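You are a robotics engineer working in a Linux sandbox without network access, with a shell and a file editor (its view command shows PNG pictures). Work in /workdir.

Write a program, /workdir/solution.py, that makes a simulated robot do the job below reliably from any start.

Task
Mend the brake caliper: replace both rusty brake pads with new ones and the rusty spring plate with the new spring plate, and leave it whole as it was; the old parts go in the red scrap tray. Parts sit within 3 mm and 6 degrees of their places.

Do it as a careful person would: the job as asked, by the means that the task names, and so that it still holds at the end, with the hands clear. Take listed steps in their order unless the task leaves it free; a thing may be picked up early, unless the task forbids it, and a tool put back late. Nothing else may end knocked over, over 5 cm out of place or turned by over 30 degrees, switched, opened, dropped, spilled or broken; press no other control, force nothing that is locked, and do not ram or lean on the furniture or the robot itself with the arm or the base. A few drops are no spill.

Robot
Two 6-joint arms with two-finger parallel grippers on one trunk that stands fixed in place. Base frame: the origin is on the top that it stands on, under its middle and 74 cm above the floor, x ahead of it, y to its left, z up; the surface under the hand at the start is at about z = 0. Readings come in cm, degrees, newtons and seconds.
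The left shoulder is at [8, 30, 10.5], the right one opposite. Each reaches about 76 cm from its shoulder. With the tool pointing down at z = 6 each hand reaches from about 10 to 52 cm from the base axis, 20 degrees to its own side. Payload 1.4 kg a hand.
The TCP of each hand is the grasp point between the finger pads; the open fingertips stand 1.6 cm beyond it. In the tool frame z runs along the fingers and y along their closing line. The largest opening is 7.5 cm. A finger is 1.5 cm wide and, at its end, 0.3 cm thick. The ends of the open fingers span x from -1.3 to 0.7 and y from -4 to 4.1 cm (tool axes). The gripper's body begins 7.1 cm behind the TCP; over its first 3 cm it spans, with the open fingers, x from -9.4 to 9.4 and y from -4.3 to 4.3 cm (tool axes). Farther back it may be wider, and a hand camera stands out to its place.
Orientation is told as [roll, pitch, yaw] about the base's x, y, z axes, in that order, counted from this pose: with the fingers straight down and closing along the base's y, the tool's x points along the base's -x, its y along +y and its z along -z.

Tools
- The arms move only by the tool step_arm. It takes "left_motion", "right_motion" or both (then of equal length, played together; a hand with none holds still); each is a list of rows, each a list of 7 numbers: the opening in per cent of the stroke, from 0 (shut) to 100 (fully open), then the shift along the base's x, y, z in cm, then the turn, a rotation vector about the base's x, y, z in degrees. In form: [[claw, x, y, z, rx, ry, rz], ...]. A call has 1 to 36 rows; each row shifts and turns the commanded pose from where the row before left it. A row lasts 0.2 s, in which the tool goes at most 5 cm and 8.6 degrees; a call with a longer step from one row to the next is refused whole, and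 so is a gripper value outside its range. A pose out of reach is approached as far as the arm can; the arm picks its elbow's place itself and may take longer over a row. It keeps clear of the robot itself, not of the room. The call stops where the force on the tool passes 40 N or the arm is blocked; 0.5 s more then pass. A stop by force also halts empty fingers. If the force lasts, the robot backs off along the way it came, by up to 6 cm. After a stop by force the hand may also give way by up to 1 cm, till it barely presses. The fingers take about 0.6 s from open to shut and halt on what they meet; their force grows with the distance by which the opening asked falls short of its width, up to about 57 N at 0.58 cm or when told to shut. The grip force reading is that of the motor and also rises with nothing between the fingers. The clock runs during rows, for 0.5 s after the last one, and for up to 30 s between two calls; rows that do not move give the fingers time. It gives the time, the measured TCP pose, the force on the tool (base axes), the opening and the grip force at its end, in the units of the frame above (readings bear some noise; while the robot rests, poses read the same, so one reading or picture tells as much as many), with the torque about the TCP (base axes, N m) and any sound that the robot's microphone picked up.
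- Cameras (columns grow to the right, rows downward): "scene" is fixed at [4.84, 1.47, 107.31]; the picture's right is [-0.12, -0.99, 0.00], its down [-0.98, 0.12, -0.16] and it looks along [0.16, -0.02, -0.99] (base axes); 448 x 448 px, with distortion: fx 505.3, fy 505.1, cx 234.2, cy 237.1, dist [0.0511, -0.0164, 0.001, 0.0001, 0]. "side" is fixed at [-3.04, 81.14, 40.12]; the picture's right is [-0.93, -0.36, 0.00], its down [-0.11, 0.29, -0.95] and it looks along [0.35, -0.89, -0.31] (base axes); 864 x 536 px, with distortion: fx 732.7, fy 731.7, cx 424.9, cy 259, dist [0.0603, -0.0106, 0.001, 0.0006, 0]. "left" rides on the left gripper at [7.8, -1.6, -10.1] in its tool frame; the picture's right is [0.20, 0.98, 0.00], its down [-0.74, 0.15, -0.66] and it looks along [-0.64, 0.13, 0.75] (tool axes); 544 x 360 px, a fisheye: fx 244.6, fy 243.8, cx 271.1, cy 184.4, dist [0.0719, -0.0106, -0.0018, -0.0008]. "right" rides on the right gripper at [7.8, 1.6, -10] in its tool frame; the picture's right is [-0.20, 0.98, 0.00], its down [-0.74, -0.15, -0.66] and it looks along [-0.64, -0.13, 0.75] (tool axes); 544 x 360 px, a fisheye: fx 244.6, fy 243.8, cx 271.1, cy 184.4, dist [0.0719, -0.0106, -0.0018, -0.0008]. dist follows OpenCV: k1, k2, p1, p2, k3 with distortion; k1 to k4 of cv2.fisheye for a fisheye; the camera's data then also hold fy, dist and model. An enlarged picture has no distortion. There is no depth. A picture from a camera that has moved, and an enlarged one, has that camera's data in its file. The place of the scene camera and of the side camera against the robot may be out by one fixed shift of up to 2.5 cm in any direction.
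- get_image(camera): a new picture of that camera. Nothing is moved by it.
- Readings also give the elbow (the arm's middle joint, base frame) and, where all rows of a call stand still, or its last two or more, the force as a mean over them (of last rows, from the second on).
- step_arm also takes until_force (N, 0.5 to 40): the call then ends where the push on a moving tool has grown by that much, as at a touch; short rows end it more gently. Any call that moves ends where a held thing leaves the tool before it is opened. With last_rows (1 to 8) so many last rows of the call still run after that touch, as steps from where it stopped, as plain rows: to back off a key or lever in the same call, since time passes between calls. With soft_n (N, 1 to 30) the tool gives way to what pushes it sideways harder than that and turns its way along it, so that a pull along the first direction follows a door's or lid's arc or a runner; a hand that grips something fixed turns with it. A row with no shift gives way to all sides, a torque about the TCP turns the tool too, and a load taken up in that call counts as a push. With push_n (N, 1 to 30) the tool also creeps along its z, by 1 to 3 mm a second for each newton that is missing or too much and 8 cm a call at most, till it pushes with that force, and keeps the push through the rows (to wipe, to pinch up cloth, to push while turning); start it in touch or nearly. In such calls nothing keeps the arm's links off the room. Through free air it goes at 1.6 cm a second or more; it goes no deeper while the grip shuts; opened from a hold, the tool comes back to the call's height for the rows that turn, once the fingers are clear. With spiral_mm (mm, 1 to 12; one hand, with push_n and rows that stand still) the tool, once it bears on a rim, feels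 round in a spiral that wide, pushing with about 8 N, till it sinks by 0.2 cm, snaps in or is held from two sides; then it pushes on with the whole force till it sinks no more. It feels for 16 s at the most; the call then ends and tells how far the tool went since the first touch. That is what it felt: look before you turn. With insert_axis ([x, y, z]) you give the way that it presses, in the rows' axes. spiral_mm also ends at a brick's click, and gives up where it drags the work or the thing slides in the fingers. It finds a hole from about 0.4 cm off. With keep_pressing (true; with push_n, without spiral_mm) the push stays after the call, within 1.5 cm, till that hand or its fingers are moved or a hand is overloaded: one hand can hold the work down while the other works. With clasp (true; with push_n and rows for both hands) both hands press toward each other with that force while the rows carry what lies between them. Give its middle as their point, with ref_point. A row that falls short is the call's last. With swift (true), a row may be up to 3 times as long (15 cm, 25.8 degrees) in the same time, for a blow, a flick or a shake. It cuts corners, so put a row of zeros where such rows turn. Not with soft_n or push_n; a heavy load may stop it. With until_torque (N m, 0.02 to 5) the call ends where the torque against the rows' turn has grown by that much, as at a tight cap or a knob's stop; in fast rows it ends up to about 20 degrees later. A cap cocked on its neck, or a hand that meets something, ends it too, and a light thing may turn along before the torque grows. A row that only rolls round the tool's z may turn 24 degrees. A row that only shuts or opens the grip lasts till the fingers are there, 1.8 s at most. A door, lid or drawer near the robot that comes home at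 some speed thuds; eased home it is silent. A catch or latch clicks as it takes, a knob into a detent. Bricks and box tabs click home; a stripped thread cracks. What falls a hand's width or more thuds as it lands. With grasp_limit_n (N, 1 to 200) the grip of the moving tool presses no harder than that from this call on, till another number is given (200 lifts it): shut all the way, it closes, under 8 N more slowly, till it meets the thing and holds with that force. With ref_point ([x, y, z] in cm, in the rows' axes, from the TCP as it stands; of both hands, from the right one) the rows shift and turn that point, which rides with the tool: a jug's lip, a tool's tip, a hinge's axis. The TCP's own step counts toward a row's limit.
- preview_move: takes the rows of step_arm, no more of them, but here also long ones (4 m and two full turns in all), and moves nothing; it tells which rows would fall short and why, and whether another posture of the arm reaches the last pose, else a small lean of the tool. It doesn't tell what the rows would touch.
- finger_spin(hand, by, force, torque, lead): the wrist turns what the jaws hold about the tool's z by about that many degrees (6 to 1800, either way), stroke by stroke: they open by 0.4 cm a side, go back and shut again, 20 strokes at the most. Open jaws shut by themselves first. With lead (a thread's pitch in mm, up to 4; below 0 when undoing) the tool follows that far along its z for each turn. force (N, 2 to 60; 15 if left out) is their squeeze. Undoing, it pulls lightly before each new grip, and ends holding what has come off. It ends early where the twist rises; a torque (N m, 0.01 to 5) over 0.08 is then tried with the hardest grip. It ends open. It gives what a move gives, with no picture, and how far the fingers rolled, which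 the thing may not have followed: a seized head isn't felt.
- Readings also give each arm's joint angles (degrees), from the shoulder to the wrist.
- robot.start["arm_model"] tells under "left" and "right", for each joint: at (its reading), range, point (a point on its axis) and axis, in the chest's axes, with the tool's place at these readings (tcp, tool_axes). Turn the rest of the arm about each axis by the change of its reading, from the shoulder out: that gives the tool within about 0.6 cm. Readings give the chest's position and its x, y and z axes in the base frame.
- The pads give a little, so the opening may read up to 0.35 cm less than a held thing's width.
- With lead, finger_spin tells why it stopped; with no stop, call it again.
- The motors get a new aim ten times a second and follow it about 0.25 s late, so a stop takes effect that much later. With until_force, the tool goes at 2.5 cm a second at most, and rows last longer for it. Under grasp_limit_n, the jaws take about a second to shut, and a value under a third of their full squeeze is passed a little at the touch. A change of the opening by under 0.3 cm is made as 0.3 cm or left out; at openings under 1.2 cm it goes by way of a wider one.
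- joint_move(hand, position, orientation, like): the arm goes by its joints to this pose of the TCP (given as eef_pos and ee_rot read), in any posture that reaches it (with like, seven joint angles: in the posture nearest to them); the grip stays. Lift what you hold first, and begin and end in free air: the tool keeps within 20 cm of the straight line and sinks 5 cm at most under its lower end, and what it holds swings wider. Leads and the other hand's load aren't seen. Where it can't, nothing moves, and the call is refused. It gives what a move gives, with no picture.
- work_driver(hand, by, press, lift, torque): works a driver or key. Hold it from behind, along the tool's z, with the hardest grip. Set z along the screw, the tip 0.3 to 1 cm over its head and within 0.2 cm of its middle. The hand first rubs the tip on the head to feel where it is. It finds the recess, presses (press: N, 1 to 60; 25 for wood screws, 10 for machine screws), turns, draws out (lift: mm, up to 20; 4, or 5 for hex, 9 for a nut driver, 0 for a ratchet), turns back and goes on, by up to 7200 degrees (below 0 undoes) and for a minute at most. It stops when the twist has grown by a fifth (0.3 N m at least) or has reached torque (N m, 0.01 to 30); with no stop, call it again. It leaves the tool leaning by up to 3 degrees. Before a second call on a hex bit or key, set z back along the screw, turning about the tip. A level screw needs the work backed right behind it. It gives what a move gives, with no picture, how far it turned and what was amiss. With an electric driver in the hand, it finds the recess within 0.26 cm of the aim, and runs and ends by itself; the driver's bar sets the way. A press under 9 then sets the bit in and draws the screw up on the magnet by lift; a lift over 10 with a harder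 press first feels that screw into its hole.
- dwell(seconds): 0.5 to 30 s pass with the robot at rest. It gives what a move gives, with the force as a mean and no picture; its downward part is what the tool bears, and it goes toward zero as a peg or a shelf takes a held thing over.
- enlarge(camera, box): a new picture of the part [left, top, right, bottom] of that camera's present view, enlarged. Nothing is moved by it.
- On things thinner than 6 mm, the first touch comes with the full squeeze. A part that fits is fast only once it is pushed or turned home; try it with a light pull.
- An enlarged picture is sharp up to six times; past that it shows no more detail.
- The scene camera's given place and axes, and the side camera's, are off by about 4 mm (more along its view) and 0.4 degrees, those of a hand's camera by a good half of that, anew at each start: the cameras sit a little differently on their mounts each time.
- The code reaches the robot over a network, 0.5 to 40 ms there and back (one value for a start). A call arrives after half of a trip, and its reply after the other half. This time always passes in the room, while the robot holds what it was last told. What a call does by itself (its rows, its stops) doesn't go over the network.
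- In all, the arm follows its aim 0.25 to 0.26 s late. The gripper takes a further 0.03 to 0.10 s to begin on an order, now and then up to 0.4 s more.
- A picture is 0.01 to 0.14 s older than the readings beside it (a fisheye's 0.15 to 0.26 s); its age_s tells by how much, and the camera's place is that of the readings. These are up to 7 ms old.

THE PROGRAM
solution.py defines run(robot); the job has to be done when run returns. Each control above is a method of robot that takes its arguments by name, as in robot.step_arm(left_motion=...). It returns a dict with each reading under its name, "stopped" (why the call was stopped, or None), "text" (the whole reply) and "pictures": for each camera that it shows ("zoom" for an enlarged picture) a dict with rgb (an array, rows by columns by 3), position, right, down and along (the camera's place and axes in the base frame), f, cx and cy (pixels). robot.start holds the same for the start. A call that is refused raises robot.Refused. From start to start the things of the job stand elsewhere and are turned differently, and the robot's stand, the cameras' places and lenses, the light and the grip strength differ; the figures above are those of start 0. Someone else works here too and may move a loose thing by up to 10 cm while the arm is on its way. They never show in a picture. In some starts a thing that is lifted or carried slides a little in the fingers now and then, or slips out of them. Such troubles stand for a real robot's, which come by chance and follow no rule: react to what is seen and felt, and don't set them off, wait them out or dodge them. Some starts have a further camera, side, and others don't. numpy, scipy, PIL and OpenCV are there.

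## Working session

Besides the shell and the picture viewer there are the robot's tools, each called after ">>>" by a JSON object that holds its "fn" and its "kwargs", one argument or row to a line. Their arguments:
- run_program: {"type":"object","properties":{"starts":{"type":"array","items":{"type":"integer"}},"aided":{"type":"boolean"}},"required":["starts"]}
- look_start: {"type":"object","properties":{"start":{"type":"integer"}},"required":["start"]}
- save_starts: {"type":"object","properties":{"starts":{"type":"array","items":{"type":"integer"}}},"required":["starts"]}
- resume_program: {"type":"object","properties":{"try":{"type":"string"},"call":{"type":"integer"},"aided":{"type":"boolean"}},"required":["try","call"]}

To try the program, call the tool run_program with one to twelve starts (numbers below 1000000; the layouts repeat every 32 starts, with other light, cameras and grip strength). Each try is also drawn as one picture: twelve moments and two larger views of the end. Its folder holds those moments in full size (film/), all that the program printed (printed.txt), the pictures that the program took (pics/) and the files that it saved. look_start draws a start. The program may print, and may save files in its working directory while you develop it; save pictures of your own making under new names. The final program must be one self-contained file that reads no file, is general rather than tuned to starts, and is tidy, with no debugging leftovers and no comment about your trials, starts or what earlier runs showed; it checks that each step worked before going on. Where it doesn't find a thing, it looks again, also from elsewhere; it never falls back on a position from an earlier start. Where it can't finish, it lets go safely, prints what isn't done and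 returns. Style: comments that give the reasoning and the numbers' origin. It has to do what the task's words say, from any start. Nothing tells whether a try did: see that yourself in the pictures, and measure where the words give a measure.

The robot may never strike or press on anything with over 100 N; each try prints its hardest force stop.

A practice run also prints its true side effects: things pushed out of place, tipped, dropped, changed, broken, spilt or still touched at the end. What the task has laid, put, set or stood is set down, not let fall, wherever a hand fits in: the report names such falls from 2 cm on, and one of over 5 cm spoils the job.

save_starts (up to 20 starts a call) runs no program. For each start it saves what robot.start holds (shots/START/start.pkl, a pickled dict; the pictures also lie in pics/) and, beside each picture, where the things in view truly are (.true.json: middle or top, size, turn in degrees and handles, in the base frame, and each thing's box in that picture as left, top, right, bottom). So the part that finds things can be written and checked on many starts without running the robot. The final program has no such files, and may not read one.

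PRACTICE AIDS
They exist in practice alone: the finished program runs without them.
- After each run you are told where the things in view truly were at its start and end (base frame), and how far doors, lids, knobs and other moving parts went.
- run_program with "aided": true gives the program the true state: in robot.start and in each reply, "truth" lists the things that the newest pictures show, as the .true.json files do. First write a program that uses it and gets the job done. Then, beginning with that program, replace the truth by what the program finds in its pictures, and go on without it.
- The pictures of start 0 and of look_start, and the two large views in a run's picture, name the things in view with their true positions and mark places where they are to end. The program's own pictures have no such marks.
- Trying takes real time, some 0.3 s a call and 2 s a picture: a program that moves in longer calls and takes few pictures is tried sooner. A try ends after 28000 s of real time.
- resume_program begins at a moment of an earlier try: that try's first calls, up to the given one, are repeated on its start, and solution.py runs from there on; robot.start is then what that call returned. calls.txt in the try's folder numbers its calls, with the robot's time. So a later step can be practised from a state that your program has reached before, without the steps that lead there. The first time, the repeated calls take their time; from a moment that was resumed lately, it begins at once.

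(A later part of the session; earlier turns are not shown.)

>>> {"fn": "run_program", "kwargs": {
  "starts": [258,260,261,263,265,266,268,270,271,273,274,276]
}}

```text
start 258: the program ran to its end; ended at 574 s after 457 calls; force stops 0; side effects: none; picture: runs/039_start258/film.png
truly, at the start (base frame, cm): new blue brake pad middle [25.2, 21.4, 4.8], turned -74.0 degrees; new blue brake pad middle [23.7, 26.8, 4.8], turned 106.0 degrees; new spring plate middle [38.6, 42.9, 1.7], turned 122.0 degrees; pad pin middle [27.7, 6.1, 8.4], turned -90.0 degrees; pad pin middle [35.3, 6.1, 8.4], turned -90.0 degrees; rusty brake pad middle [31.5, 5.2, 7.2], turned -90.0 degrees; rusty brake pad middle [31.5, 8.8, 7.2], turned 90.0 degrees; rusty spring plate middle [31.5, 7.0, 8.9], turned -90.0 degrees; red scrap tray inside top [35.0, -24.5, 0.4], turned -90.0 degrees; red scrap tray middle [35.0, -24.5, 1.8], turned -90.0 degrees; pad holder middle [24.4, 24.1, 1.2], turned -74.0 degrees; leaflet middle [54.3, 11.8, 13.3], turned -92.0 degrees; caliper brush middle [62.9, -35.5, 1.9], turned -81.0 degrees; pad paste tub middle [66.0, 49.0, 2.8], turned -102.0 degrees; caliper cleaner aerosol middle [67.0, 62.0, 10.0], turned -82.0 degrees
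truly, at the end (base frame, cm): new blue brake pad middle [31.4, 5.2, 7.2], turned -90.0 degrees; new blue brake pad middle [31.4, 8.8, 7.2], turned 90.0 degrees; new spring plate middle [31.5, 7.1, 8.9], turned -90.0 degrees; pad pin middle [27.7, 6.1, 8.4], turned -179.0 degrees; pad pin middle [35.3, 6.1, 8.4], turned -1.0 degrees; rusty brake pad middle [40.3, -30.0, 1.2], turned -91.0 degrees; rusty brake pad middle [29.8, -30.3, 1.2], turned 89.0 degrees; rusty spring plate middle [29.6, -16.5, 2.1], turned -90.0 degrees; red scrap tray inside top [35.0, -24.5, 0.4], turned -90.0 degrees; pad holder middle [24.5, 24.0, 1.2], turned -74.0 degrees; red scrap tray middle [35.0, -24.5, 1.8], turned -90.0 degrees
The caliper is mended, and the old parts are in the tray.

start 260: the program ran to its end; ended at 611 s after 495 calls; force stops 0; side effects: none; picture: runs/039_start260/film.png
truly, at the start (base frame, cm): new blue brake pad middle [12.6, -15.5, 4.8], turned -23.0 degrees; new blue brake pad middle [7.5, -13.3, 4.8], turned 157.0 degrees; new spring plate middle [35.1, -8.1, 1.7], turned -115.0 degrees; pad pin middle [29.4, -25.6, 8.4], turned -45.0 degrees; pad pin middle [34.8, -20.2, 8.4], turned -45.0 degrees; rusty brake pad middle [32.8, -23.6, 7.2], turned -45.0 degrees; rusty brake pad middle [30.2, -21.0, 7.2], turned 135.0 degrees; rusty spring plate middle [31.5, -22.3, 8.9], turned -45.0 degrees; red scrap tray inside top [56.2, -42.1, 0.4], turned -45.0 degrees; pad paste tub middle [26.2, 31.8, 2.8], turned -57.0 degrees; caliper cleaner aerosol middle [17.7, 41.7, 10.0], turned -37.0 degrees; red scrap tray middle [56.2, -42.1, 1.8], turned -45.0 degrees; leaflet middle [52.6, -3.2, 13.3], turned -44.0 degrees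; pad holder middle [10.1, -14.4, 1.2], turned -23.0 degrees; sleeve case middle [67.5, 46.5, 16.8], turned 140.0 degrees; sleeve case lid middle [66.5, 45.4, 22.3], turned to -0.0 degrees (shut 0.0, open 105.0)
truly, at the end (base frame, cm): new blue brake pad middle [32.7, -23.5, 7.2], turned -45.0 degrees; new blue brake pad middle [30.2, -21.1, 7.2], turned 135.0 degrees; new spring plate middle [31.5, -22.2, 8.9], turned 135.0 degrees; pad pin middle [29.4, -25.6, 8.4], turned 45.0 degrees; pad pin middle [34.8, -20.2, 8.4], turned -135.0 degrees; rusty brake pad middle [63.9, -41.9, 1.2], turned -46.0 degrees; rusty brake pad middle [56.6, -50.0, 1.2], turned 134.0 degrees; rusty spring plate middle [47.5, -41.1, 2.1], turned -45.0 degrees; red scrap tray inside top [56.2, -42.1, 0.4], turned -45.0 degrees; caliper cleaner aerosol middle [17.7, 41.7, 10.0], turned -37.0 degrees; pad paste tub middle [26.2, 31.8, 2.8], turned -57.0 degrees; pad holder middle [10.1, -14.4, 1.2], turned -23.0 degrees
truly, parts that move: sleeve case lid turns from 0 (shut) to 105 (open) degrees: -0 at the start, -0 to -0 on the way, -0 at the end
The caliper is mended, and the old parts are in the tray.

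start 261: the program ran to its end; ended at 590 s after 473 calls; force stops 0; side effects: none; picture: runs/039_start261/film.png
truly, at the start (base frame, cm): new blue brake pad middle [30.9, 22.7, 4.8], turned -92.0 degrees; new blue brake pad middle [31.0, 28.3, 4.8], turned 88.0 degrees; new spring plate middle [15.8, 7.2, 1.7], turned -12.0 degrees; pad pin middle [27.7, 6.1, 8.4], turned -90.0 degrees; pad pin middle [35.3, 6.1, 8.4], turned -90.0 degrees; rusty brake pad middle [31.5, 5.2, 7.2], turned -90.0 degrees; rusty brake pad middle [31.5, 8.8, 7.2], turned 90.0 degrees; rusty spring plate middle [31.5, 7.0, 8.9], turned -90.0 degrees; red scrap tray inside top [35.0, -24.5, 0.4], turned -90.0 degrees; red scrap tray middle [35.0, -24.5, 1.8], turned -90.0 degrees; pad holder middle [31.0, 25.5, 1.2], turned -92.0 degrees; caliper brush middle [62.9, -35.5, 1.9], turned -81.0 degrees; leaflet middle [59.7, 9.5, 13.3], turned -93.0 degrees; pad paste tub middle [66.0, 49.0, 2.8], turned -102.0 degrees; caliper cleaner aerosol middle [67.0, 62.0, 10.0], turned -82.0 degrees
truly, at the end (base frame, cm): new blue brake pad middle [31.6, 5.2, 7.2], turned -90.0 degrees; new blue brake pad middle [31.5, 8.8, 7.2], turned 90.0 degrees; new spring plate middle [31.5, 7.0, 8.9], turned -90.0 degrees; pad pin middle [27.7, 6.1, 8.4], turned 0.0 degrees; pad pin middle [35.3, 6.0, 8.4], turned -7.0 degrees; rusty brake pad middle [40.2, -30.1, 1.2], turned -91.0 degrees; rusty brake pad middle [30.0, -30.4, 1.2], turned 89.0 degrees; rusty spring plate middle [29.6, -17.3, 2.1], turned -89.0 degrees; red scrap tray inside top [35.0, -24.5, 0.4], turned -90.0 degrees; pad holder middle [30.9, 25.4, 1.2], turned -92.0 degrees; red scrap tray middle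 [35.0, -24.5, 1.8], turned -90.0 degrees
The caliper is mended, and the old parts are in the tray.

start 263: the program ran to its end; ended at 562 s after 455 calls; force stops 0; side effects: none; picture: runs/039_start263/film.png
truly, at the start (base frame, cm): new blue brake pad middle [30.2, 20.8, 4.8], turned -97.0 degrees; new blue brake pad middle [30.9, 26.3, 4.8], turned 83.0 degrees; new spring plate middle [27.6, 36.6, 1.7], turned 65.0 degrees; pad pin middle [27.7, 6.1, 8.4], turned -90.0 degrees; pad pin middle [35.3, 6.1, 8.4], turned -90.0 degrees; rusty brake pad middle [31.5, 5.2, 7.2], turned -90.0 degrees; rusty brake pad middle [31.5, 8.8, 7.2], turned 90.0 degrees; rusty spring plate middle [31.5, 7.0, 8.9], turned -90.0 degrees; red scrap tray inside top [35.0, -24.5, 0.4], turned -90.0 degrees; red scrap tray middle [35.0, -24.5, 1.8], turned -90.0 degrees; pad holder middle [30.5, 23.5, 1.2], turned -97.0 degrees; leaflet middle [56.3, 16.2, 13.3], turned -95.0 degrees; caliper brush middle [62.9, -35.5, 1.9], turned -81.0 degrees; pad paste tub middle [66.0, 49.0, 2.8], turned -102.0 degrees; caliper cleaner aerosol middle [67.0, 62.0, 10.0], turned -82.0 degrees
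truly, at the end (base frame, cm): new blue brake pad middle [31.5, 5.2, 7.2], turned -90.0 degrees; new blue brake pad middle [31.4, 8.8, 7.2], turned 90.0 degrees; new spring plate middle [31.5, 7.1, 8.9], turned -90.0 degrees; pad pin middle [27.7, 6.1, 8.4], turned -1.0 degrees; pad pin middle [35.3, 6.1, 8.4], turned -1.0 degrees; rusty brake pad middle [40.1, -29.9, 1.2], turned -92.0 degrees; rusty brake pad middle [29.7, -30.2, 1.2], turned 88.0 degrees; rusty spring plate middle [29.5, -16.4, 2.1], turned -98.0 degrees; red scrap tray inside top [35.0, -24.5, 0.4], turned -90.0 degrees; pad holder middle [30.5, 23.5, 1.2], turned -97.0 degrees; red scrap tray middle [35.0, -24.5, 1.8], turned -90.0 degrees
The caliper is mended, and the old parts are in the tray.

start 265: the program ran to its end; ended at 556 s after 451 calls; force stops 0; side effects: none; picture: runs/039_start265/film.png
truly, at the start (base frame, cm): new blue brake pad middle [22.1, -17.2, 4.8], turned -35.0 degrees; new blue brake pad middle [17.5, -14.0, 4.8], turned 145.0 degrees; new spring plate middle [15.4, 0.5, 1.7], turned 142.0 degrees; pad pin middle [36.5, -25.6, 8.4], turned -45.0 degrees; pad pin middle [41.8, -20.2, 8.4], turned -45.0 degrees; rusty brake pad middle [39.8, -23.6, 7.2], turned -45.0 degrees; rusty brake pad middle [37.2, -21.0, 7.2], turned 135.0 degrees; rusty spring plate middle [38.5, -22.3, 8.9], turned -45.0 degrees; red scrap tray inside top [63.3, -42.1, 0.4], turned -45.0 degrees; pad paste tub middle [33.2, 31.8, 2.8], turned -57.0 degrees; caliper cleaner aerosol middle [24.7, 41.7, 10.0], turned -37.0 degrees; leaflet middle [50.2, -4.6, 13.3], turned -47.0 degrees; pad holder middle [19.8, -15.6, 1.2], turned -35.0 degrees; red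 scrap tray middle [63.3, -42.1, 1.8], turned -45.0 degrees; sleeve case middle [74.6, 46.5, 16.8], turned 140.0 degrees; sleeve case lid middle [73.6, 45.4, 22.3], turned to -0.0 degrees (shut 0.0, open 105.0)
truly, at the end (base frame, cm): new blue brake pad middle [39.7, -23.6, 7.2], turned -45.0 degrees; new blue brake pad middle [37.2, -20.9, 7.2], turned 135.0 degrees; new spring plate middle [38.5, -22.2, 8.9], turned 136.0 degrees; pad pin middle [36.5, -25.6, 8.4], turned 44.0 degrees; pad pin middle [41.8, -20.2, 8.4], turned 43.0 degrees; rusty brake pad middle [71.0, -42.4, 1.2], turned -46.0 degrees; rusty brake pad middle [63.9, -49.7, 1.2], turned 134.0 degrees; rusty spring plate middle [54.3, -40.6, 2.1], turned -45.0 degrees; red scrap tray inside top [63.3, -42.1, 0.4], turned -45.0 degrees; caliper cleaner aerosol middle [24.7, 41.7, 10.0], turned -37.0 degrees; pad paste tub middle [33.2, 31.8, 2.8], turned -57.0 degrees; pad holder middle [19.8, -15.6, 1.2], turned -34.0 degrees
truly, parts that move: sleeve case lid turns from 0 (shut) to 105 (open) degrees: -0 at the start, -0 to -0 on the way, -0 at the end
The caliper is mended, and the old parts are in the tray.

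start 266: the program ran to its end; ended at 647 s after 484 calls; force stops 0; side effects: none; picture: runs/039_start266/film.png
truly, at the start (base frame, cm): new blue brake pad middle [27.3, 19.6, 4.8], turned -87.0 degrees; new blue brake pad middle [27.1, 25.2, 4.8], turned 93.0 degrees; new spring plate middle [42.1, 47.3, 1.7], turned 105.0 degrees; pad pin middle [27.7, 6.1, 8.4], turned -90.0 degrees; pad pin middle [35.3, 6.1, 8.4], turned -90.0 degrees; rusty brake pad middle [31.5, 5.2, 7.2], turned -90.0 degrees; rusty brake pad middle [31.5, 8.8, 7.2], turned 90.0 degrees; rusty spring plate middle [31.5, 7.0, 8.9], turned -90.0 degrees; red scrap tray inside top [35.0, -24.5, 0.4], turned -90.0 degrees; red scrap tray middle [35.0, -24.5, 1.8], turned -90.0 degrees; pad holder middle [27.2, 22.4, 1.2], turned -87.0 degrees; leaflet middle [58.4, 15.1, 13.3], turned -89.0 degrees; caliper brush middle [62.9, -35.5, 1.9], turned -81.0 degrees; pad paste tub middle [66.0, 49.0, 2.8], turned -102.0 degrees; caliper cleaner aerosol middle [67.0, 62.0, 10.0], turned -82.0 degrees
truly, at the end (base frame, cm): new blue brake pad middle [31.6, 5.2, 7.2], turned -90.0 degrees; new blue brake pad middle [31.4, 8.8, 7.2], turned 90.0 degrees; new spring plate middle [31.3, 7.1, 8.9], turned -90.0 degrees; pad pin middle [27.7, 6.1, 8.4], turned -1.0 degrees; pad pin middle [35.3, 6.1, 8.4], turned -1.0 degrees; rusty brake pad middle [40.3, -29.9, 1.2], turned -91.0 degrees; rusty brake pad middle [29.8, -30.4, 1.2], turned 89.0 degrees; rusty spring plate middle [29.8, -17.4, 2.1], turned -89.0 degrees; red scrap tray inside top [35.0, -24.5, 0.4], turned -90.0 degrees; pad holder middle [27.2, 22.4, 1.2], turned -87.0 degrees; red scrap tray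 middle [35.0, -24.5, 1.8], turned -90.0 degrees
The caliper is mended, and the old parts are in the tray.

start 268: the program ran to its end; ended at 548 s after 452 calls; force stops 0; side effects: none; picture: runs/039_start268/film.png
truly, at the start (base frame, cm): new blue brake pad middle [29.4, -9.9, 4.8], turned -56.0 degrees; new blue brake pad middle [26.3, -5.3, 4.8], turned 124.0 degrees; new spring plate middle [22.3, 5.1, 1.7], turned -110.0 degrees; pad pin middle [36.5, -25.6, 8.4], turned -45.0 degrees; pad pin middle [41.8, -20.2, 8.4], turned -45.0 degrees; rusty brake pad middle [39.8, -23.6, 7.2], turned -45.0 degrees; rusty brake pad middle [37.2, -21.0, 7.2], turned 135.0 degrees; rusty spring plate middle [38.5, -22.3, 8.9], turned -45.0 degrees; red scrap tray inside top [63.3, -42.1, 0.4], turned -45.0 degrees; pad paste tub middle [33.2, 31.8, 2.8], turned -57.0 degrees; caliper cleaner aerosol middle [24.7, 41.7, 10.0], turned -37.0 degrees; pad holder middle [27.9, -7.6, 1.2], turned -56.0 degrees; red scrap tray middle [63.3, -42.1, 1.8], turned -45.0 degrees; leaflet middle [51.9, 1.5, 13.3], turned -43.0 degrees
truly, at the end (base frame, cm): new blue brake pad middle [39.8, -23.5, 7.2], turned -45.0 degrees; new blue brake pad middle [37.2, -21.1, 7.2], turned 135.0 degrees; new spring plate middle [38.6, -22.2, 8.9], turned 135.0 degrees; pad pin middle [36.5, -25.6, 8.4], turned 44.0 degrees; pad pin middle [41.8, -20.2, 8.4], turned -136.0 degrees; rusty brake pad middle [70.9, -42.1, 1.2], turned -46.0 degrees; rusty brake pad middle [63.8, -50.0, 1.2], turned 134.0 degrees; rusty spring plate middle [54.3, -40.7, 2.1], turned -46.0 degrees; red scrap tray inside top [63.3, -42.1, 0.4], turned -45.0 degrees; caliper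 cleaner aerosol middle [24.7, 41.7, 10.0], turned -37.0 degrees; pad paste tub middle [33.2, 31.8, 2.8], turned -57.0 degrees
The caliper is mended, and the old parts are in the tray.

start 270: the program ran to its end; ended at 581 s after 459 calls; force stops 0; side effects: none; picture: runs/039_start270/film.png
truly, at the start (base frame, cm): new blue brake pad middle [41.7, 21.4, 4.8], turned -89.0 degrees; new blue brake pad middle [41.6, 27.0, 4.8], turned 91.0 degrees; new spring plate middle [39.3, 37.1, 1.7], turned -71.0 degrees; pad pin middle [27.7, 6.1, 8.4], turned -90.0 degrees; pad pin middle [35.3, 6.1, 8.4], turned -90.0 degrees; rusty brake pad middle [31.5, 5.2, 7.2], turned -90.0 degrees; rusty brake pad middle [31.5, 8.8, 7.2], turned 90.0 degrees; rusty spring plate middle [31.5, 7.0, 8.9], turned -90.0 degrees; red scrap tray inside top [35.0, -24.5, 0.4], turned -90.0 degrees; pad holder middle [41.7, 24.2, 1.2], turned -89.0 degrees; red scrap tray middle [35.0, -24.5, 1.8], turned -90.0 degrees; caliper brush middle [62.9, -35.5, 1.9], turned -81.0 degrees; pad paste tub middle [66.0, 49.0, 2.8], turned -102.0 degrees; leaflet middle [61.5, 2.5, 13.3], turned -87.0 degrees; caliper cleaner aerosol middle [67.0, 62.0, 10.0], turned -82.0 degrees
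truly, at the end (base frame, cm): new blue brake pad middle [31.6, 5.2, 7.2], turned -90.0 degrees; new blue brake pad middle [31.5, 8.8, 7.2], turned 90.0 degrees; new spring plate middle [31.6, 7.0, 8.9], turned 90.0 degrees; pad pin middle [27.7, 6.1, 8.4], turned -1.0 degrees; pad pin middle [35.3, 6.1, 8.4], turned -1.0 degrees; rusty brake pad middle [40.3, -30.0, 1.2], turned -91.0 degrees; rusty brake pad middle [29.8, -30.4, 1.2], turned 89.0 degrees; rusty spring plate middle [29.6, -17.3, 2.1], turned -91.0 degrees; red scrap tray inside top [35.0, -24.5, 0.4], turned -90.0 degrees; red scrap tray middle [35.0, -24.5, 1.8], turned -90.0 degrees; pad holder middle [41.7, 24.2, 1.2], turned -89.0 degrees
The caliper is mended, and the old parts are in the tray.

start 271: the program ran to its end; ended at 589 s after 484 calls; force stops 0; side effects: none; picture: runs/039_start271/film.png
truly, at the start (base frame, cm): new blue brake pad middle [33.5, 27.2, 4.8], turned -84.0 degrees; new blue brake pad middle [32.8, 32.8, 4.8], turned 96.0 degrees; new spring plate middle [16.3, 19.7, 1.7], turned 169.0 degrees; pad pin middle [27.7, 6.1, 8.4], turned -90.0 degrees; pad pin middle [35.3, 6.1, 8.4], turned -90.0 degrees; rusty brake pad middle [31.5, 5.2, 7.2], turned -90.0 degrees; rusty brake pad middle [31.5, 8.8, 7.2], turned 90.0 degrees; rusty spring plate middle [31.5, 7.0, 8.9], turned -90.0 degrees; red scrap tray inside top [35.0, -24.5, 0.4], turned -90.0 degrees; pad holder middle [33.2, 30.0, 1.2], turned -84.0 degrees; red scrap tray middle [35.0, -24.5, 1.8], turned -90.0 degrees; caliper brush middle [62.9, -35.5, 1.9], turned -81.0 degrees; leaflet middle [59.9, 3.1, 13.3], turned -86.0 degrees; pad paste tub middle [66.0,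 49.0, 2.8], turned -102.0 degrees; caliper cleaner aerosol middle [67.0, 62.0, 10.0], turned -82.0 degrees
truly, at the end (base frame, cm): new blue brake pad middle [31.5, 5.2, 7.2], turned -90.0 degrees; new blue brake pad middle [31.5, 8.8, 7.2], turned 90.0 degrees; new spring plate middle [31.6, 7.0, 8.9], turned 90.0 degrees; pad pin middle [27.7, 6.1, 8.4], turned -179.0 degrees; pad pin middle [35.3, 6.1, 8.4], turned -8.0 degrees; rusty brake pad middle [40.5, -30.0, 1.2], turned -90.0 degrees; rusty brake pad middle [29.9, -30.2, 1.2], turned 90.0 degrees; rusty spring plate middle [29.7, -17.0, 2.1], turned -89.0 degrees; red scrap tray inside top [35.0, -24.5, 0.4], turned -90.0 degrees; pad holder middle [33.2, 30.0, 1.2], turned -84.0 degrees; red scrap tray middle [35.0, -24.5, 1.8], turned -90.0 degrees
The caliper is mended, and the old parts are in the tray.

start 273: the program ran to its end; ended at 218 s after 95 calls; force stops 0; side effects: none; picture: runs/039_start273/film.png
truly, at the start (base frame, cm): new blue brake pad middle [17.2, -16.5, 4.8], turned -77.0 degrees; new blue brake pad middle [15.9, -11.0, 4.8], turned 103.0 degrees; new spring plate middle [14.8, 5.1, 1.7], turned -68.0 degrees; pad pin middle [36.5, -25.6, 8.4], turned -45.0 degrees; pad pin middle [41.8, -20.2, 8.4], turned -45.0 degrees; rusty brake pad middle [39.8, -23.6, 7.2], turned -45.0 degrees; rusty brake pad middle [37.2, -21.0, 7.2], turned 135.0 degrees; rusty spring plate middle [38.5, -22.3, 8.9], turned -45.0 degrees; red scrap tray inside top [63.3, -42.1, 0.4], turned -45.0 degrees; pad paste tub middle [33.2, 31.8, 2.8], turned -57.0 degrees; caliper cleaner aerosol middle [24.7, 41.7, 10.0], turned -37.0 degrees; leaflet middle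 [52.9, 0.5, 13.3], turned -32.0 degrees; red scrap tray middle [63.3, -42.1, 1.8], turned -45.0 degrees; pad holder middle [16.6, -13.8, 1.2], turned -77.0 degrees; sleeve case middle [74.6, 46.5, 16.8], turned 140.0 degrees; sleeve case lid middle [73.6, 45.4, 22.3], turned to -0.0 degrees (shut 0.0, open 105.0)
truly, at the end (base frame, cm): new blue brake pad middle [17.2, -16.5, 4.8], turned -77.0 degrees; new blue brake pad middle [15.9, -11.0, 4.8], turned 103.0 degrees; new spring plate middle [14.8, 5.1, 1.7], turned -68.0 degrees; pad pin middle [36.5, -25.6, 8.4], turned -45.0 degrees; pad pin middle [41.8, -20.2, 8.4], turned -45.0 degrees; rusty brake pad middle [39.8, -23.6, 7.2], turned -45.0 degrees; rusty brake pad middle [37.2, -21.0, 7.2], turned 135.0 degrees; rusty spring plate middle [38.5, -22.3, 8.9], turned -45.0 degrees; red scrap tray inside top [63.3, -42.1, 0.4], turned -45.0 degrees; caliper cleaner aerosol middle [24.7, 41.7, 10.0], turned -37.0 degrees; pad paste tub middle [33.2, 31.8, 2.8], turned -57.0 degrees; pad holder middle [16.6, -13.8, 1.2], turned -77.0 degrees
truly, parts that move: sleeve case lid turns from 0 (shut) to 105 (open) degrees: -0 at the start, -0 to -0 on the way, -0 at the end
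Gave up: not found: new spring plate.
Not done: take out a pin, take out a pin, scrap a rusty spring plate, scrap a rusty pad, scrap a rusty pad, fit a new pad, fit a new pad, fit a new spring plate, put back a pin, put back a pin.

start 274: the program ran to its end; ended at 660 s after 486 calls; force stops 0; side effects: none; picture: runs/039_start274/film.png
truly, at the start (base frame, cm): new blue brake pad middle [38.6, 28.2, 4.8], turned -121.0 degrees; new blue brake pad middle [41.4, 33.0, 4.8], turned 59.0 degrees; new spring plate middle [40.9, 46.3, 1.7], turned 55.0 degrees; pad pin middle [27.7, 6.1, 8.4], turned -90.0 degrees; pad pin middle [35.3, 6.1, 8.4], turned -90.0 degrees; rusty brake pad middle [31.5, 5.2, 7.2], turned -90.0 degrees; rusty brake pad middle [31.5, 8.8, 7.2], turned 90.0 degrees; rusty spring plate middle [31.5, 7.0, 8.9], turned -90.0 degrees; red scrap tray inside top [35.0, -24.5, 0.4], turned -90.0 degrees; pad holder middle [40.0, 30.6, 1.2], turned -121.0 degrees; red scrap tray middle [35.0, -24.5, 1.8], turned -90.0 degrees; caliper brush middle [62.9, -35.5, 1.9], turned -81.0 degrees; leaflet middle [62.2, 8.1, 13.3], turned -90.0 degrees; pad paste tub middle [66.0, 49.0, 2.8], turned -102.0 degrees; caliper cleaner aerosol middle [67.0, 62.0, 10.0], turned -82.0 degrees
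truly, at the end (base frame, cm): new blue brake pad middle [31.5, 5.3, 7.2], turned -90.0 degrees; new blue brake pad middle [31.5, 8.8, 7.2], turned 90.0 degrees; new spring plate middle [31.5, 7.0, 8.9], turned -91.0 degrees; pad pin middle [27.7, 6.1, 8.4], turned -1.0 degrees; pad pin middle [35.3, 6.1, 8.4], turned -8.0 degrees; rusty brake pad middle [40.3, -30.0, 1.2], turned -91.0 degrees; rusty brake pad middle [29.8, -30.7, 1.2], turned 89.0 degrees; rusty spring plate middle [29.5, -17.5, 2.1], turned -91.0 degrees; red scrap tray inside top [35.0, -24.5, 0.4], turned -90.0 degrees; pad holder middle [40.0, 30.6, 1.2], turned -121.0 degrees; red scrap tray middle [35.0, -24.5, 1.8], turned -90.0 degrees
The caliper is mended, and the old parts are in the tray.

start 276: the program ran to its end; ended at 584 s after 472 calls; force stops 0; side effects: none; picture: runs/039_start276/film.png
truly, at the start (base frame, cm): new blue brake pad middle [14.9, -7.2, 4.8], turned -7.0 degrees; new blue brake pad middle [9.4, -6.5, 4.8], turned 173.0 degrees; new spring plate middle [42.9, 3.1, 1.7], turned -113.0 degrees; pad pin middle [29.4, -11.4, 8.4], turned -45.0 degrees; pad pin middle [34.8, -6.1, 8.4], turned -45.0 degrees; rusty brake pad middle [32.8, -9.4, 7.2], turned -45.0 degrees; rusty brake pad middle [30.2, -6.8, 7.2], turned 135.0 degrees; rusty spring plate middle [31.5, -8.1, 8.9], turned -45.0 degrees; red scrap tray inside top [56.2, -27.9, 0.4], turned -45.0 degrees; red scrap tray middle [56.2, -27.9, 1.8], turned -45.0 degrees; pad paste tub middle [26.2, 46.0, 2.8], turned -57.0 degrees; caliper cleaner aerosol middle [17.7, 55.9, 10.0], turned -37.0 degrees; leaflet middle [57.0, 10.9, 13.3], turned -43.0 degrees; pad holder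 middle [12.1, -6.9, 1.2], turned -7.0 degrees
truly, at the end (base frame, cm): new blue brake pad middle [32.7, -9.4, 7.2], turned -45.0 degrees; new blue brake pad middle [30.2, -6.9, 7.2], turned 135.0 degrees; new spring plate middle [31.3, -8.2, 8.9], turned 135.0 degrees; pad pin middle [29.4, -11.4, 8.4], turned -135.0 degrees; pad pin middle [34.8, -6.0, 8.4], turned -135.0 degrees; rusty brake pad middle [64.6, -26.1, 1.2], turned 170.0 degrees; rusty brake pad middle [57.5, -33.5, 1.2], turned -101.0 degrees; rusty spring plate middle [47.2, -30.6, 2.1], turned 45.0 degrees; red scrap tray inside top [56.2, -27.9, 0.4], turned -45.0 degrees; caliper cleaner aerosol middle [17.7, 55.9, 10.0], turned -37.0 degrees; pad paste tub middle [26.2, 46.0, 2.8], turned -57.0 degrees
The caliper is mended, and the old parts are in the tray.
```

```bash
cd /workdir; sed -n '/===== seek tray/,$p' runs/039_start273/log.txt | cut -c1-170; for d in runs/039_start*; do echo == $d; grep "TROUBLE" $d/log.txt | cut -c1-170; done
```

```text
===== seek tray pad holder new spring plate #42 151s
    reaches   travel T [  4.71 -30.86  28.04] e [ 0.03 -0.09  0.04] [-0.1  0.1  0.2] f [-2. -1. -3.] w 7.5  #43
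  f016_view
  f017_TRAY SWEEP scene [ 63.  -42.5] 0.59 489 [ 62.75 -42.42   0.1 ] yaw 135 tilt 0 32.7s
     bareness 0.68
  f018_HOLDER SWEEP scene [ 16.5 -13. ] 0.60 1107 [ 16.1  -13.55  -0.08] yaw 102 tilt 0 14.4s
     bareness 0.69
  f019_NEW_SPRING SWEEP scene [16.5  5.5] 0.78 418 [14.46  5.19 -0.13] yaw -68 tilt 0 20.4s
     bareness 0.89
  f020_view
    reaches   travel T [  2.84 -18.86  27.85] e [ 0.02 -0.08 -0.15] [-0.1 -0.3 -0.3] f [ 2. -0.  3.] w 7.5  #49
  f021_view
    reaches   travel T [-20.94  -6.41  28.13] e [-0.02 -0.05  0.13] [-0.   0.   0.3] f [ 2. -1.  0.] w 7.5  #52
  f022_view
    reaches   travel T [-9.49 -7.29 28.04] e [0.09 0.08 0.04] [-0.1  0.3 -0.4] f [-1. -1. -4.] w 7.5  #55
  f023_view
    reaches   travel T [ -4.53 -10.05  28.06] e [-0.05 -0.    0.06] [ 0.2 -0.  -0.2] f [2. 1. 4.] w 7.5  #58
  f024_view
    reaches   travel T [-7.74 -8.09 27.96] e [ 0.06  0.03 -0.04] [-0.3  0.3  0. ] f [-2.  1. -2.] w 7.5  #61
  f025_view
    reaches   travel T [23.54 -2.35 19.19] e [ 0.16 -0.16  0.03] [ 0.3 -0.2 -0.4] f [-3. -2. -0.] w 7.5  #64
  f026_TRAY SWEEP hand [ 62.74 -42.41] 0.76 322 [ 62.85 -42.27   0.21] yaw 135 tilt 0 5.3s
    reaches   travel T [-32.19  -3.82  20.03] e [-0.1  -0.29 -0.08] [-0.3  0.1  0.5] f [ 3. -3. -6.] w 7.5  #67
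  f027_NEW_SPRING SWEEP hand [14.45  5.19] 0.44 528 [14.08  5.13 -0.13] yaw -68 tilt 0 7.4s
    reaches   travel T [-24.7   -7.48  27.91] e [-0.08 -0.14 -0.09] [ 0.3 -0.1  0.3] f [-2. -0. -3.] w 7.5  #70
  f028_view
  f029_NEW_SPRING SWEEP hand [15.5  5. ] 0.45 442 [14.13  5.09 -0.13] yaw 112 tilt 0 5.1s
  f030_NEW_SPRING SWEEP hand [57. 12.] 0.20 452 [46.43 10.57  1.76] yaw -48 tilt 108 9.5s
  f031_NEW_SPRING SWEEP hand [61.5 24. ] 0.25 56 [63.75 26.17  3.29] yaw -41 tilt 148 5.5s
    reaches   travel T [  3.08 -18.81  28.03] e [ 0.27 -0.02  0.03] [-0.4 -0.1 -0.3] f [1. 2. 3.] w 7.5  #76
  f032_view
  f033_NEW_SPRING SWEEP hand [ 25. -63.] 0.12 157 [ 27.45 -66.76   0.01] yaw -135 tilt 0 7.9s
  f034_NEW_SPRING SWEEP hand [ 47.5 -39. ] 0.13 232 [ 48.34 -41.95   3.34] yaw -114 tilt 148 5.5s
  f035_NEW_SPRING SWEEP hand [ 60. -16.] 0.24 226 [ 64.43 -13.18  -0.05] yaw -54 tilt 0 3.9s
    reaches   travel T [-19.04  -6.28  27.99] e [-0.02 -0.16 -0.01] [ 0.4 -0.1 -0.1] f [1. 1. 3.] w 7.5  #82
  f036_view
  f037_NEW_SPRING SWEEP hand [16.5  5. ] 0.49 424 [14.1   5.19 -0.14] yaw -68 tilt 0 4.9s
     bareness 0.87
    reaches   travel T [-32.24  -3.84  20.12] e [ 0.04 -0.1   0.01] [-0.3 -0.1  0.1] f [ 4. -4. -4.] w 7.5  #86
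  f038_NEW_SPRING SWEEP hand [14.1   5.19] 0.45 526 [14.08  5.16 -0.16] yaw -68 tilt 0 2.6s
    reaches   travel T [  4.89 -26.21  27.99] e [ 0.12 -0.05 -0.01] [0.1 0.  0.1] f [ 0.  2. -0.] w 7.5  #89
  f039_view
  f040_NEW_SPRING SWEEP hand [  7.  -32.5] 0.24 168 [  7.84 -29.82   3.29] yaw 57 tilt 148 3.8s
  f041_NEW_SPRING SWEEP hand [  4. -41.] 0.12 252 [  5.06 -40.75   3.32] yaw 95 tilt 148 3.8s
  f042_NEW_SPRING SWEEP hand [ 14.5 -52. ] 0.00 125 [ 11.98 -57.82   3.3 ] yaw 47 tilt 148 4.3s
TROUBLE not found: new spring plate @run,run,g,seek #94
===== stand_back #94 408s
===== withdraw #94 408s
    reaches   travel T [  4.84 -30.86  28.05] e [ 0.16 -0.09  0.05] [-0.   0.2 -0.2] f [-2. -1. -6.] w 7.5  #95
== runs/039_start258
== runs/039_start260
TROUBLE the move was stopped: stopped in row 11 (right hand): the held thing left the tool; the commanded pose is now the measured one @sail,play,play,send #338
TROUBLE the part has left the hand @sail,play,play,send #339
== runs/039_start261
== runs/039_start263
== runs/039_start265
== runs/039_start266
== runs/039_start268
== runs/039_start270
== runs/039_start271
== runs/039_start273
TROUBLE not found: new spring plate @run,run,g,seek #94
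== runs/039_start274
TROUBLE the part has left the hand @lift,play,play,send #225
TROUBLE the move was stopped: stopped in row 1 (left hand): the held thing left the tool; the commanded pose is now the measured one @sail,play,play,send #226
== runs/039_start276
```

```bash
cd /workdir && ls && cat src/i_sight.py
```

```text
__pycache__
dev
pics
runs
shots
solution.py
src
start0
# ---------------------------------------------------------------------------
# Looking
# ---------------------------------------------------------------------------

# Where an arm looks over the bench from: its bearing, and how far the camera is turned, both toward the other arm.
LOOKOUTS = [(-20, 80), (55, -80), (25, 0), (10, 80), (20, -80), (65, 0), (-20, 0), (50, 80), (-40, -80)]
SEEN_AT = {YELLOW: 5, BLUE: 4, RED: 2, RUST: 1, STEEL: 1}  # about the height of what shows a thing's colour
SEEN = 0.3  # a right fit has 0.4 to 0.7 of its edges in the picture, a wrong one up to about 0.25


class Eyes:
    """An arm with its camera, the fixed cameras, and what they have shown of the things on the bench."""

    def __init__(self, robot, side, bench):
        self.arm, self.bench, self.things, self.caliper = Arm(robot, side), bench, bench.things, bench.caliper
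        self.plan = Planner(self.arm, self.things)
        self.stands = [Stand(robot, name) for name in ("scene", "side") if name in robot.start["pictures"]]
        self.bare = np.zeros(GRID.shape[:2], bool)  # where the bench was seen to be free

    def lookout(self, bearing, spin):
        """A pose near the arm's foot that is higher than all things on the bench."""
        inward = -np.sign(self.arm.real.base[1])
        return flat(*self.arm.real.base[:2], inward * bearing) @ tool((22, 0, 28), 0, 32) @ turn(z=-inward * spin)

    def park(self):
        self.plan.go(self.lookout(-52, 0))

    def around(self, *sought):
        """All else that may show in a picture."""
        if self.plan.held:
            self.plan.held.put(self.arm.T @ self.plan.grip)
        others = [(t.shape, t.T) for t in self.things if t not in sought and t.T is not None]
        return others + hand_shapes(self.arm.T, self.arm.width)

    def own(self, camera):
        """What of the robot may show to a camera."""
        return self.plan.fixed + ([] if camera is self.arm else [(arm_shape(self.arm), np.eye(4))])

    def top_view(self, camera, pic, height=0):
        return TopView(pic, height, self.around() + self.own(camera))

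    def picture(self, thing, margin=0.0):
        self.around()
        box = block(GREY, *zip(thing.shape.low - margin, thing.shape.high + margin))[0][1]
        return self.arm.picture(apply(thing.T, box if margin else thing.shape.corners))

    def fit(self, pic, thing, slack, prior, guess=None):
        return Fit(pic, thing.shape, thing.T if guess is None else guess, self.around(thing), slack, prior)

    def sweep_at(self, camera, thing, spot, slack):
        """The fit of a thing, with what sits in it, that rests any way near a spot; None if it is not there."""
        riders = [t for t in self.things if t.carrier is thing]
        shape = Shape(thing.shape.solids + sum((placed(t.shape.solids, t.offset) for t in riders), []))
        reach = (slack + 0.8 * shape.radius) * np.array([-1, 1])
        box = block(GREY, spot[0] + reach, spot[1] + reach, (0, shape.high[2]))[0][1]
        pic = camera.picture(None if camera is self.arm and shape.radius > LARGE else box)
        prior = [1, 1, 0.3, 0.6, 0.6, 6] if camera.aligned else [2, 2, 1.5, 3, 3, 6]
        turns = 360 if riders or isinstance(thing, Part) else 180
        fit = sweep(pic, shape, thing.rests, turns, spot, self.around(thing, *riders) + self.own(camera), slack, prior)
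        # Of the many poses tried, some suit by chance: the more so, the fewer edges they have in view,
        # and most of all for steel, which has no colour to tell it from the leaflet's lettering.
        sure = fit and fit.score > SEEN - 0.02 + 2 / np.sqrt(fit.count + 1) + 0.08 * (thing.colour == STEEL)
        return fit if sure and norm(apply(fit.T, shape.middle)[:2] - spot) < 2 * slack else None

    # -- things whose places are nearly known

    def sight_caliper(self, slack=0.25):
        """Set the arm's calibration right by a look at the caliper; gives the picture if that worked."""
        caliper, guess = self.caliper, self.caliper.T
        if slack > 2:
            rough = self.sweep_at(self.arm, caliper, guess[:2, 3], 2 * slack)
            if rough:
                guess = min((rough.T @ M for M in caliper.twins), key=lambda T: norm(gap(T, caliper.T)[3:]))
        pic = self.picture(caliper, slack if slack > 1 else 0)
        fit = self.fit(pic, caliper, min(slack, 1.5), doubt([slack] * 3 + [3 * slack] * 3, move(z=6)), guess)
        if fit.score < SEEN or fit.count < 200 or not self.arm.learn(pic, fit):
            return None
        change = flat(*self.arm.error[MARK]) @ inv(caliper.T)
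        for thing in self.things:
            if thing.carrier is None and thing.T is not None:
                thing.put(change @ thing.T)
        return pic

    def sight(self, thing, slack):
        """Set right the place of a thing that rests on something level; tells whether it is there."""
        pic = self.picture(thing, slack) if thing.shape.radius < LARGE else self.arm.picture()
        fit = self.fit(pic, thing, slack, doubt([slack, slack, 0.15, 0.5, 0.5, 8], inv(thing.T) @ pose(thing.middle())))
        there = fit.score > SEEN and fit.count > 40
        if there:
            thing.put(fit.T, thing.carrier)
        return there

    def sight_held(self):
        """Set right how the held part lies in the fingers, between which it can slide and swivel."""
        part, pinch = self.plan.held, move(z=1.0)
        prior = doubt([0.3, 0.03, 0.3, 0.2, 5, 0.2], inv(self.plan.grip) @ pinch)

        def best(pic, slides, angles, slack=0.6):
            guesses = [pose(-slide * free_side(self.arm.T)) @ self.arm.T @ pinch @ turn(y=angle) @ inv(pinch)
                       for slide in slides for angle in angles]
            return max((self.fit(pic, part, slack, prior, T @ self.plan.grip) for T in guesses), key=merit)

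        def merit(fit):
            return fit.score * (fit.count > 40)

        pic = self.picture(part, 0.5)
        fit = best(pic, [0], [0], 0.25)
        if merit(fit) < 0.55:
            fit = max(fit, best(pic, [0], (-24, -16, -8, 8, 16, 24)), key=merit)
        if merit(fit) < 0.5 and part.shape is not PIN:  # a pin that had slid so far would be out of the fingers
            slid = best(pic, (0.7, 1.4, 2.1), (-12, 0, 12))
            fit = slid if merit(slid) > merit(fit) + 0.03 else fit
        if merit(fit) < SEEN:
            fit = best(self.picture(part, 4), [0], range(-96, 97, 8))
            if merit(fit) < SEEN + 0.1:  # too little is seen to go by
                return
        change = gap(self.arm.T @ pinch, fit.T @ inv(self.plan.grip) @ pinch)
        # A pin swivels toward the camera, where glints make a fit err by up to 0.4 cm and 5 degrees.
        if part.shape is not PIN or norm(change[:3]) > 0.45 or norm(change[3:]) > 6:
            self.plan.grip = inv(self.arm.T) @ fit.T
            self.arm.burden = part.weight, apply(self.plan.grip, part.shape.middle)

    # -- things whose places are not known

    def views(self):
        """The cameras to search with, in turn; the arm moves on before each of its views."""
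        self.park()
        yield from self.stands
        for lookout in LOOKOUTS:
            if self.plan.reaches(self.lookout(*lookout)):
                yield self.arm

    def spot(self, camera, pic, thing):
        """Whether a wide picture shows a thing. It must stand on bare bench, as the leaflet has drawings of it."""
        size, before = 1.1 * thing.shape.radius, thing.T
        thing.put(None)
        for seed in self.top_view(camera, pic, SEEN_AT[thing.colour]).seeds(thing.colour, size)[:3]:
            fit = self.sweep_at(camera, thing, seed, 2 + 0.45 * size)
            if fit and pic.inside(pic.project(apply(fit.T, thing.points))).mean() > 0.8:
                thing.put(fit.T)
                if self.top_view(camera, pic).bareness(2 * size + 2)[cell_of(thing.middle())] > 0.3:
                    return True
                thing.put(None)
        thing.put(before)
        return False

    def examine(self, thing):
        """Set right from nearby the place of a thing that is roughly known.

        Tells whether it is there; None if the hand cannot get near.
        """
        T = self.plan.vantage(thing.middle(), 20)
        if T is None or not self.plan.reaches(T):
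            return None
        fit = self.sweep_at(self.arm, thing, thing.middle()[:2], 3)
        if fit:
            thing.put(fit.T)
        return bool(fit)

    def seek(self, *things, least=1):
        """Find things on the bench, in view after view, and note on the way where the bench is bare."""
        missing, unchecked = list(things), things if self.arm.aligned else ()
        for count, camera in enumerate(self.views(), 1):
            pic = camera.picture()
            missing = [thing for thing in missing if not self.spot(camera, pic, thing)]
            if camera.aligned:
                self.bare |= self.top_view(camera, pic).clear()
            if count >= least and not missing:
                # A coloured thing is sure even if too little of it shows from nearby; steel has to be borne out.
                missing = unchecked = [t for t in unchecked if self.examine(t) is False and t.colour == STEEL]
                if not missing:
                    break
        if missing:
            raise Trouble("not found: " + ", ".join(thing.name for thing in missing))

    # -- parts that have fallen or been moved

    def ground(self):
        """The cells where a part can have come to lie: the bare bench, the things on it and the gaps between."""
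        cells, level = self.bare.copy(), np.dstack([GRID, np.zeros(GRID.shape[:2])])
        for thing in (self.caliper, self.bench.tray, self.bench.holder):
            cells |= thing.spans(level)
        spread = ndimage.distance_transform_edt(~cells) < 8 / CELL
        return ndimage.distance_transform_edt(spread) > 8 / CELL

    def viewpoints(self, target, away):
        """Poses from which to see a place: from above, then from sides as far apart as can be had."""
        # Beyond the ground stands the leaflet, which rises by 1.4 cm a cm to a height of 26 cm.
        clutter = np.minimum(1.5 * CELL * ndimage.distance_transform_edt(~self.ground()), 28)
        poses = [self.plan.facing(target, away + more, spin, out, aside) for more in (0, 5, -5)
                 for out in (-4, 8, 20, 32, 44) for spin in (0, 45, -45, 90, -90) for aside in (0, 15, -15, 30, -30)]
        poses = [T for T in poses if T is not None and all(
            (P[:, 2] > clutter[cell_of(P)]).all() for P in [apply(T, hand_points(STROKE))])]
        sights = unit([target - (T @ self.arm.eye)[:3, 3] for T in poses])
        apart = np.full(len(poses), 0.6)  # radians; more gives no better depth, and more is hidden
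        while poses and apart.max() > 0.1:
            k = np.argmax(apart - 0.4 * sights[:, 2] * (apart > 0.1))
            yield poses[k]
            apart = np.minimum(apart, np.linalg.norm(sights - sights[k], axis=1))

    def looks(self, part, spot, close):
        """Clues to a part from pictures of a place from three sides, close ones or wide ones."""
        # What has fallen may stand on top of the caliper.
        spot = np.r_[spot[:2], np.interp(norm(spot[:2] - self.caliper.T[:2, 3]), (6, 16), (8, 2))]
        looks, box = [], spot + block(GREY, (-7, 7), (-7, 7), (-2, 3))[0][1]
        for _ in itertools.islice(filter(self.plan.reaches, self.viewpoints(spot, 15 if close else 23)), 3):
            for thing in () if looks else self.things:  # it may have knocked its neighbours aside
                if thing.carrier is None and thing not in (part, self.caliper) and norm(thing.middle() - spot) < 20:
                    self.sight(thing, 1.5)
            looks.append(Clues(self.arm.picture(box if close else None), self.around(part), spot, self.ground()))
        return looks

    def leads(self, part):
        """Places where a part may be: where it has been of late, and what catches the eye near there."""
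        spots = [apply(T, part.shape.middle) for T in (part.T, *reversed(part.trail))]
        spot, ground, size = spots[0], self.ground(), 1.1 * part.shape.radius

        def noticed(looks):
            hunted = [apply(T, part.shape.middle) for T in Hunt(looks, part).by_colour(spot, 26)] if looks else []
            seeds = [p for look in looks for p in TopView(look.pic, 1, look.known).seeds(part.colour, size)]
            seeds = [p for p in seeds if norm(p - spot[:2]) < 30 and ground[cell_of(p)]]
            return hunted[:1] + seeds[:2] + hunted[1:len(looks) ** 2]

        yield spot
        yield from noticed(self.looks(part, spot, False))
        yield from spots[1:]
        for camera in self.views():
            yield from noticed([Clues(camera.picture(), self.around(part) + self.own(camera), spot, ground)])

    def fallen(self, part, T):
        """A part's pose T, lowered until the part meets the bench or a thing."""
        obstacles = self.plan.obstacles(part)
        for _ in range(80):
            P = apply(move(z=-0.5) @ T, part.points)
            if min(P[:, 2].min(), distance(P, obstacles, 1)) > 0:
                T = move(z=-0.5) @ T
        return T

    def find(self, part):
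        """The pose of a part, however it lies."""
        part.put(self.fallen(part, part.T), part.carrier)
        searched, perch = [], apply(self.caliper.T, SPRING_SEAT[:3, 3])
        likely = [part.T, *part.trail, *(self.caliper.T @ part.seat @ pose(shift) for shift in part.shifts())]
        for spot in self.leads(part):
            if all(norm(spot[:2] - p) > 4 for p in searched):
                searched.append(spot[:2])
                looks = self.looks(part, spot, True)
                score, T = Hunt(looks, part).best(spot, likely, perch) if len(looks) > 1 else (0, None)
                if score > SEEN + 0.05 and T[2, 3] - self.fallen(part, T)[2, 3] < 3:  # nothing stays in the air
                    return T
        raise Trouble(f"the {part.name} was not found")

    # -- calibration

    def calibrate(self):
        """From views of the caliper, learn the errors of the arm and the fixed cameras, and the pins' heads' side."""
        views = [(18, 0, 22, 0), (15, -50, 25, 15), (13, -95, 28, 0), (13, -40, 45, -15), (13, 40, 45, 15),
                 (13, 95, 28, 0), (13, 50, 25, -20), (11, 0, 15, 0), (12, 0, 25, 30), (12, 0, 25, -30)]
        caliper, good, heads = self.caliper, 0, np.zeros(2)
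        self.arm.error[MARK] = *caliper.T[:2, 3], yaw_of(caliper.T)
        caliper.put(flat(*self.arm.error[MARK]))
        for view in views:
            T = self.plan.vantage(apply(caliper.T, (0, 0, 5)), *view)
            if T is not None and self.plan.reaches(T):
                pic = self.sight_caliper([3, 1.5, 1.5, 1.2, 0.6][min(good, 4)])
                good += pic is not None
                for k, M in enumerate(caliper.twins if pic else []):
                    others = [(caliper.shape, caliper.T), *hand_shapes(self.arm.T, self.arm.width)]
                    fit = Fit(pic, HEADS, caliper.T @ M, others, 0.1, doubt([0.05] * 3 + [0.2] * 3))
                    heads[k] += (fit.score - SEEN) * fit.count
        if good < 6:
            raise Trouble("the arm could not be calibrated on the caliper")
        self.arm.error[MARK][2] += 180 * heads.argmax()
        caliper.put(flat(*self.arm.error[MARK]))
        self.arm.aligned = True
        self.park()
        for stand in self.stands:
            fit = self.sweep_at(stand, caliper, caliper.T[:2, 3], 6)
            stand.aligned = fit is not None
            if stand.aligned:
                stand.shift = pose(apply(caliper.T, (0, 0, 5)) - apply(fit.T, (0, 0, 5)))
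        self.stands = [stand for stand in self.stands if stand.aligned]
```

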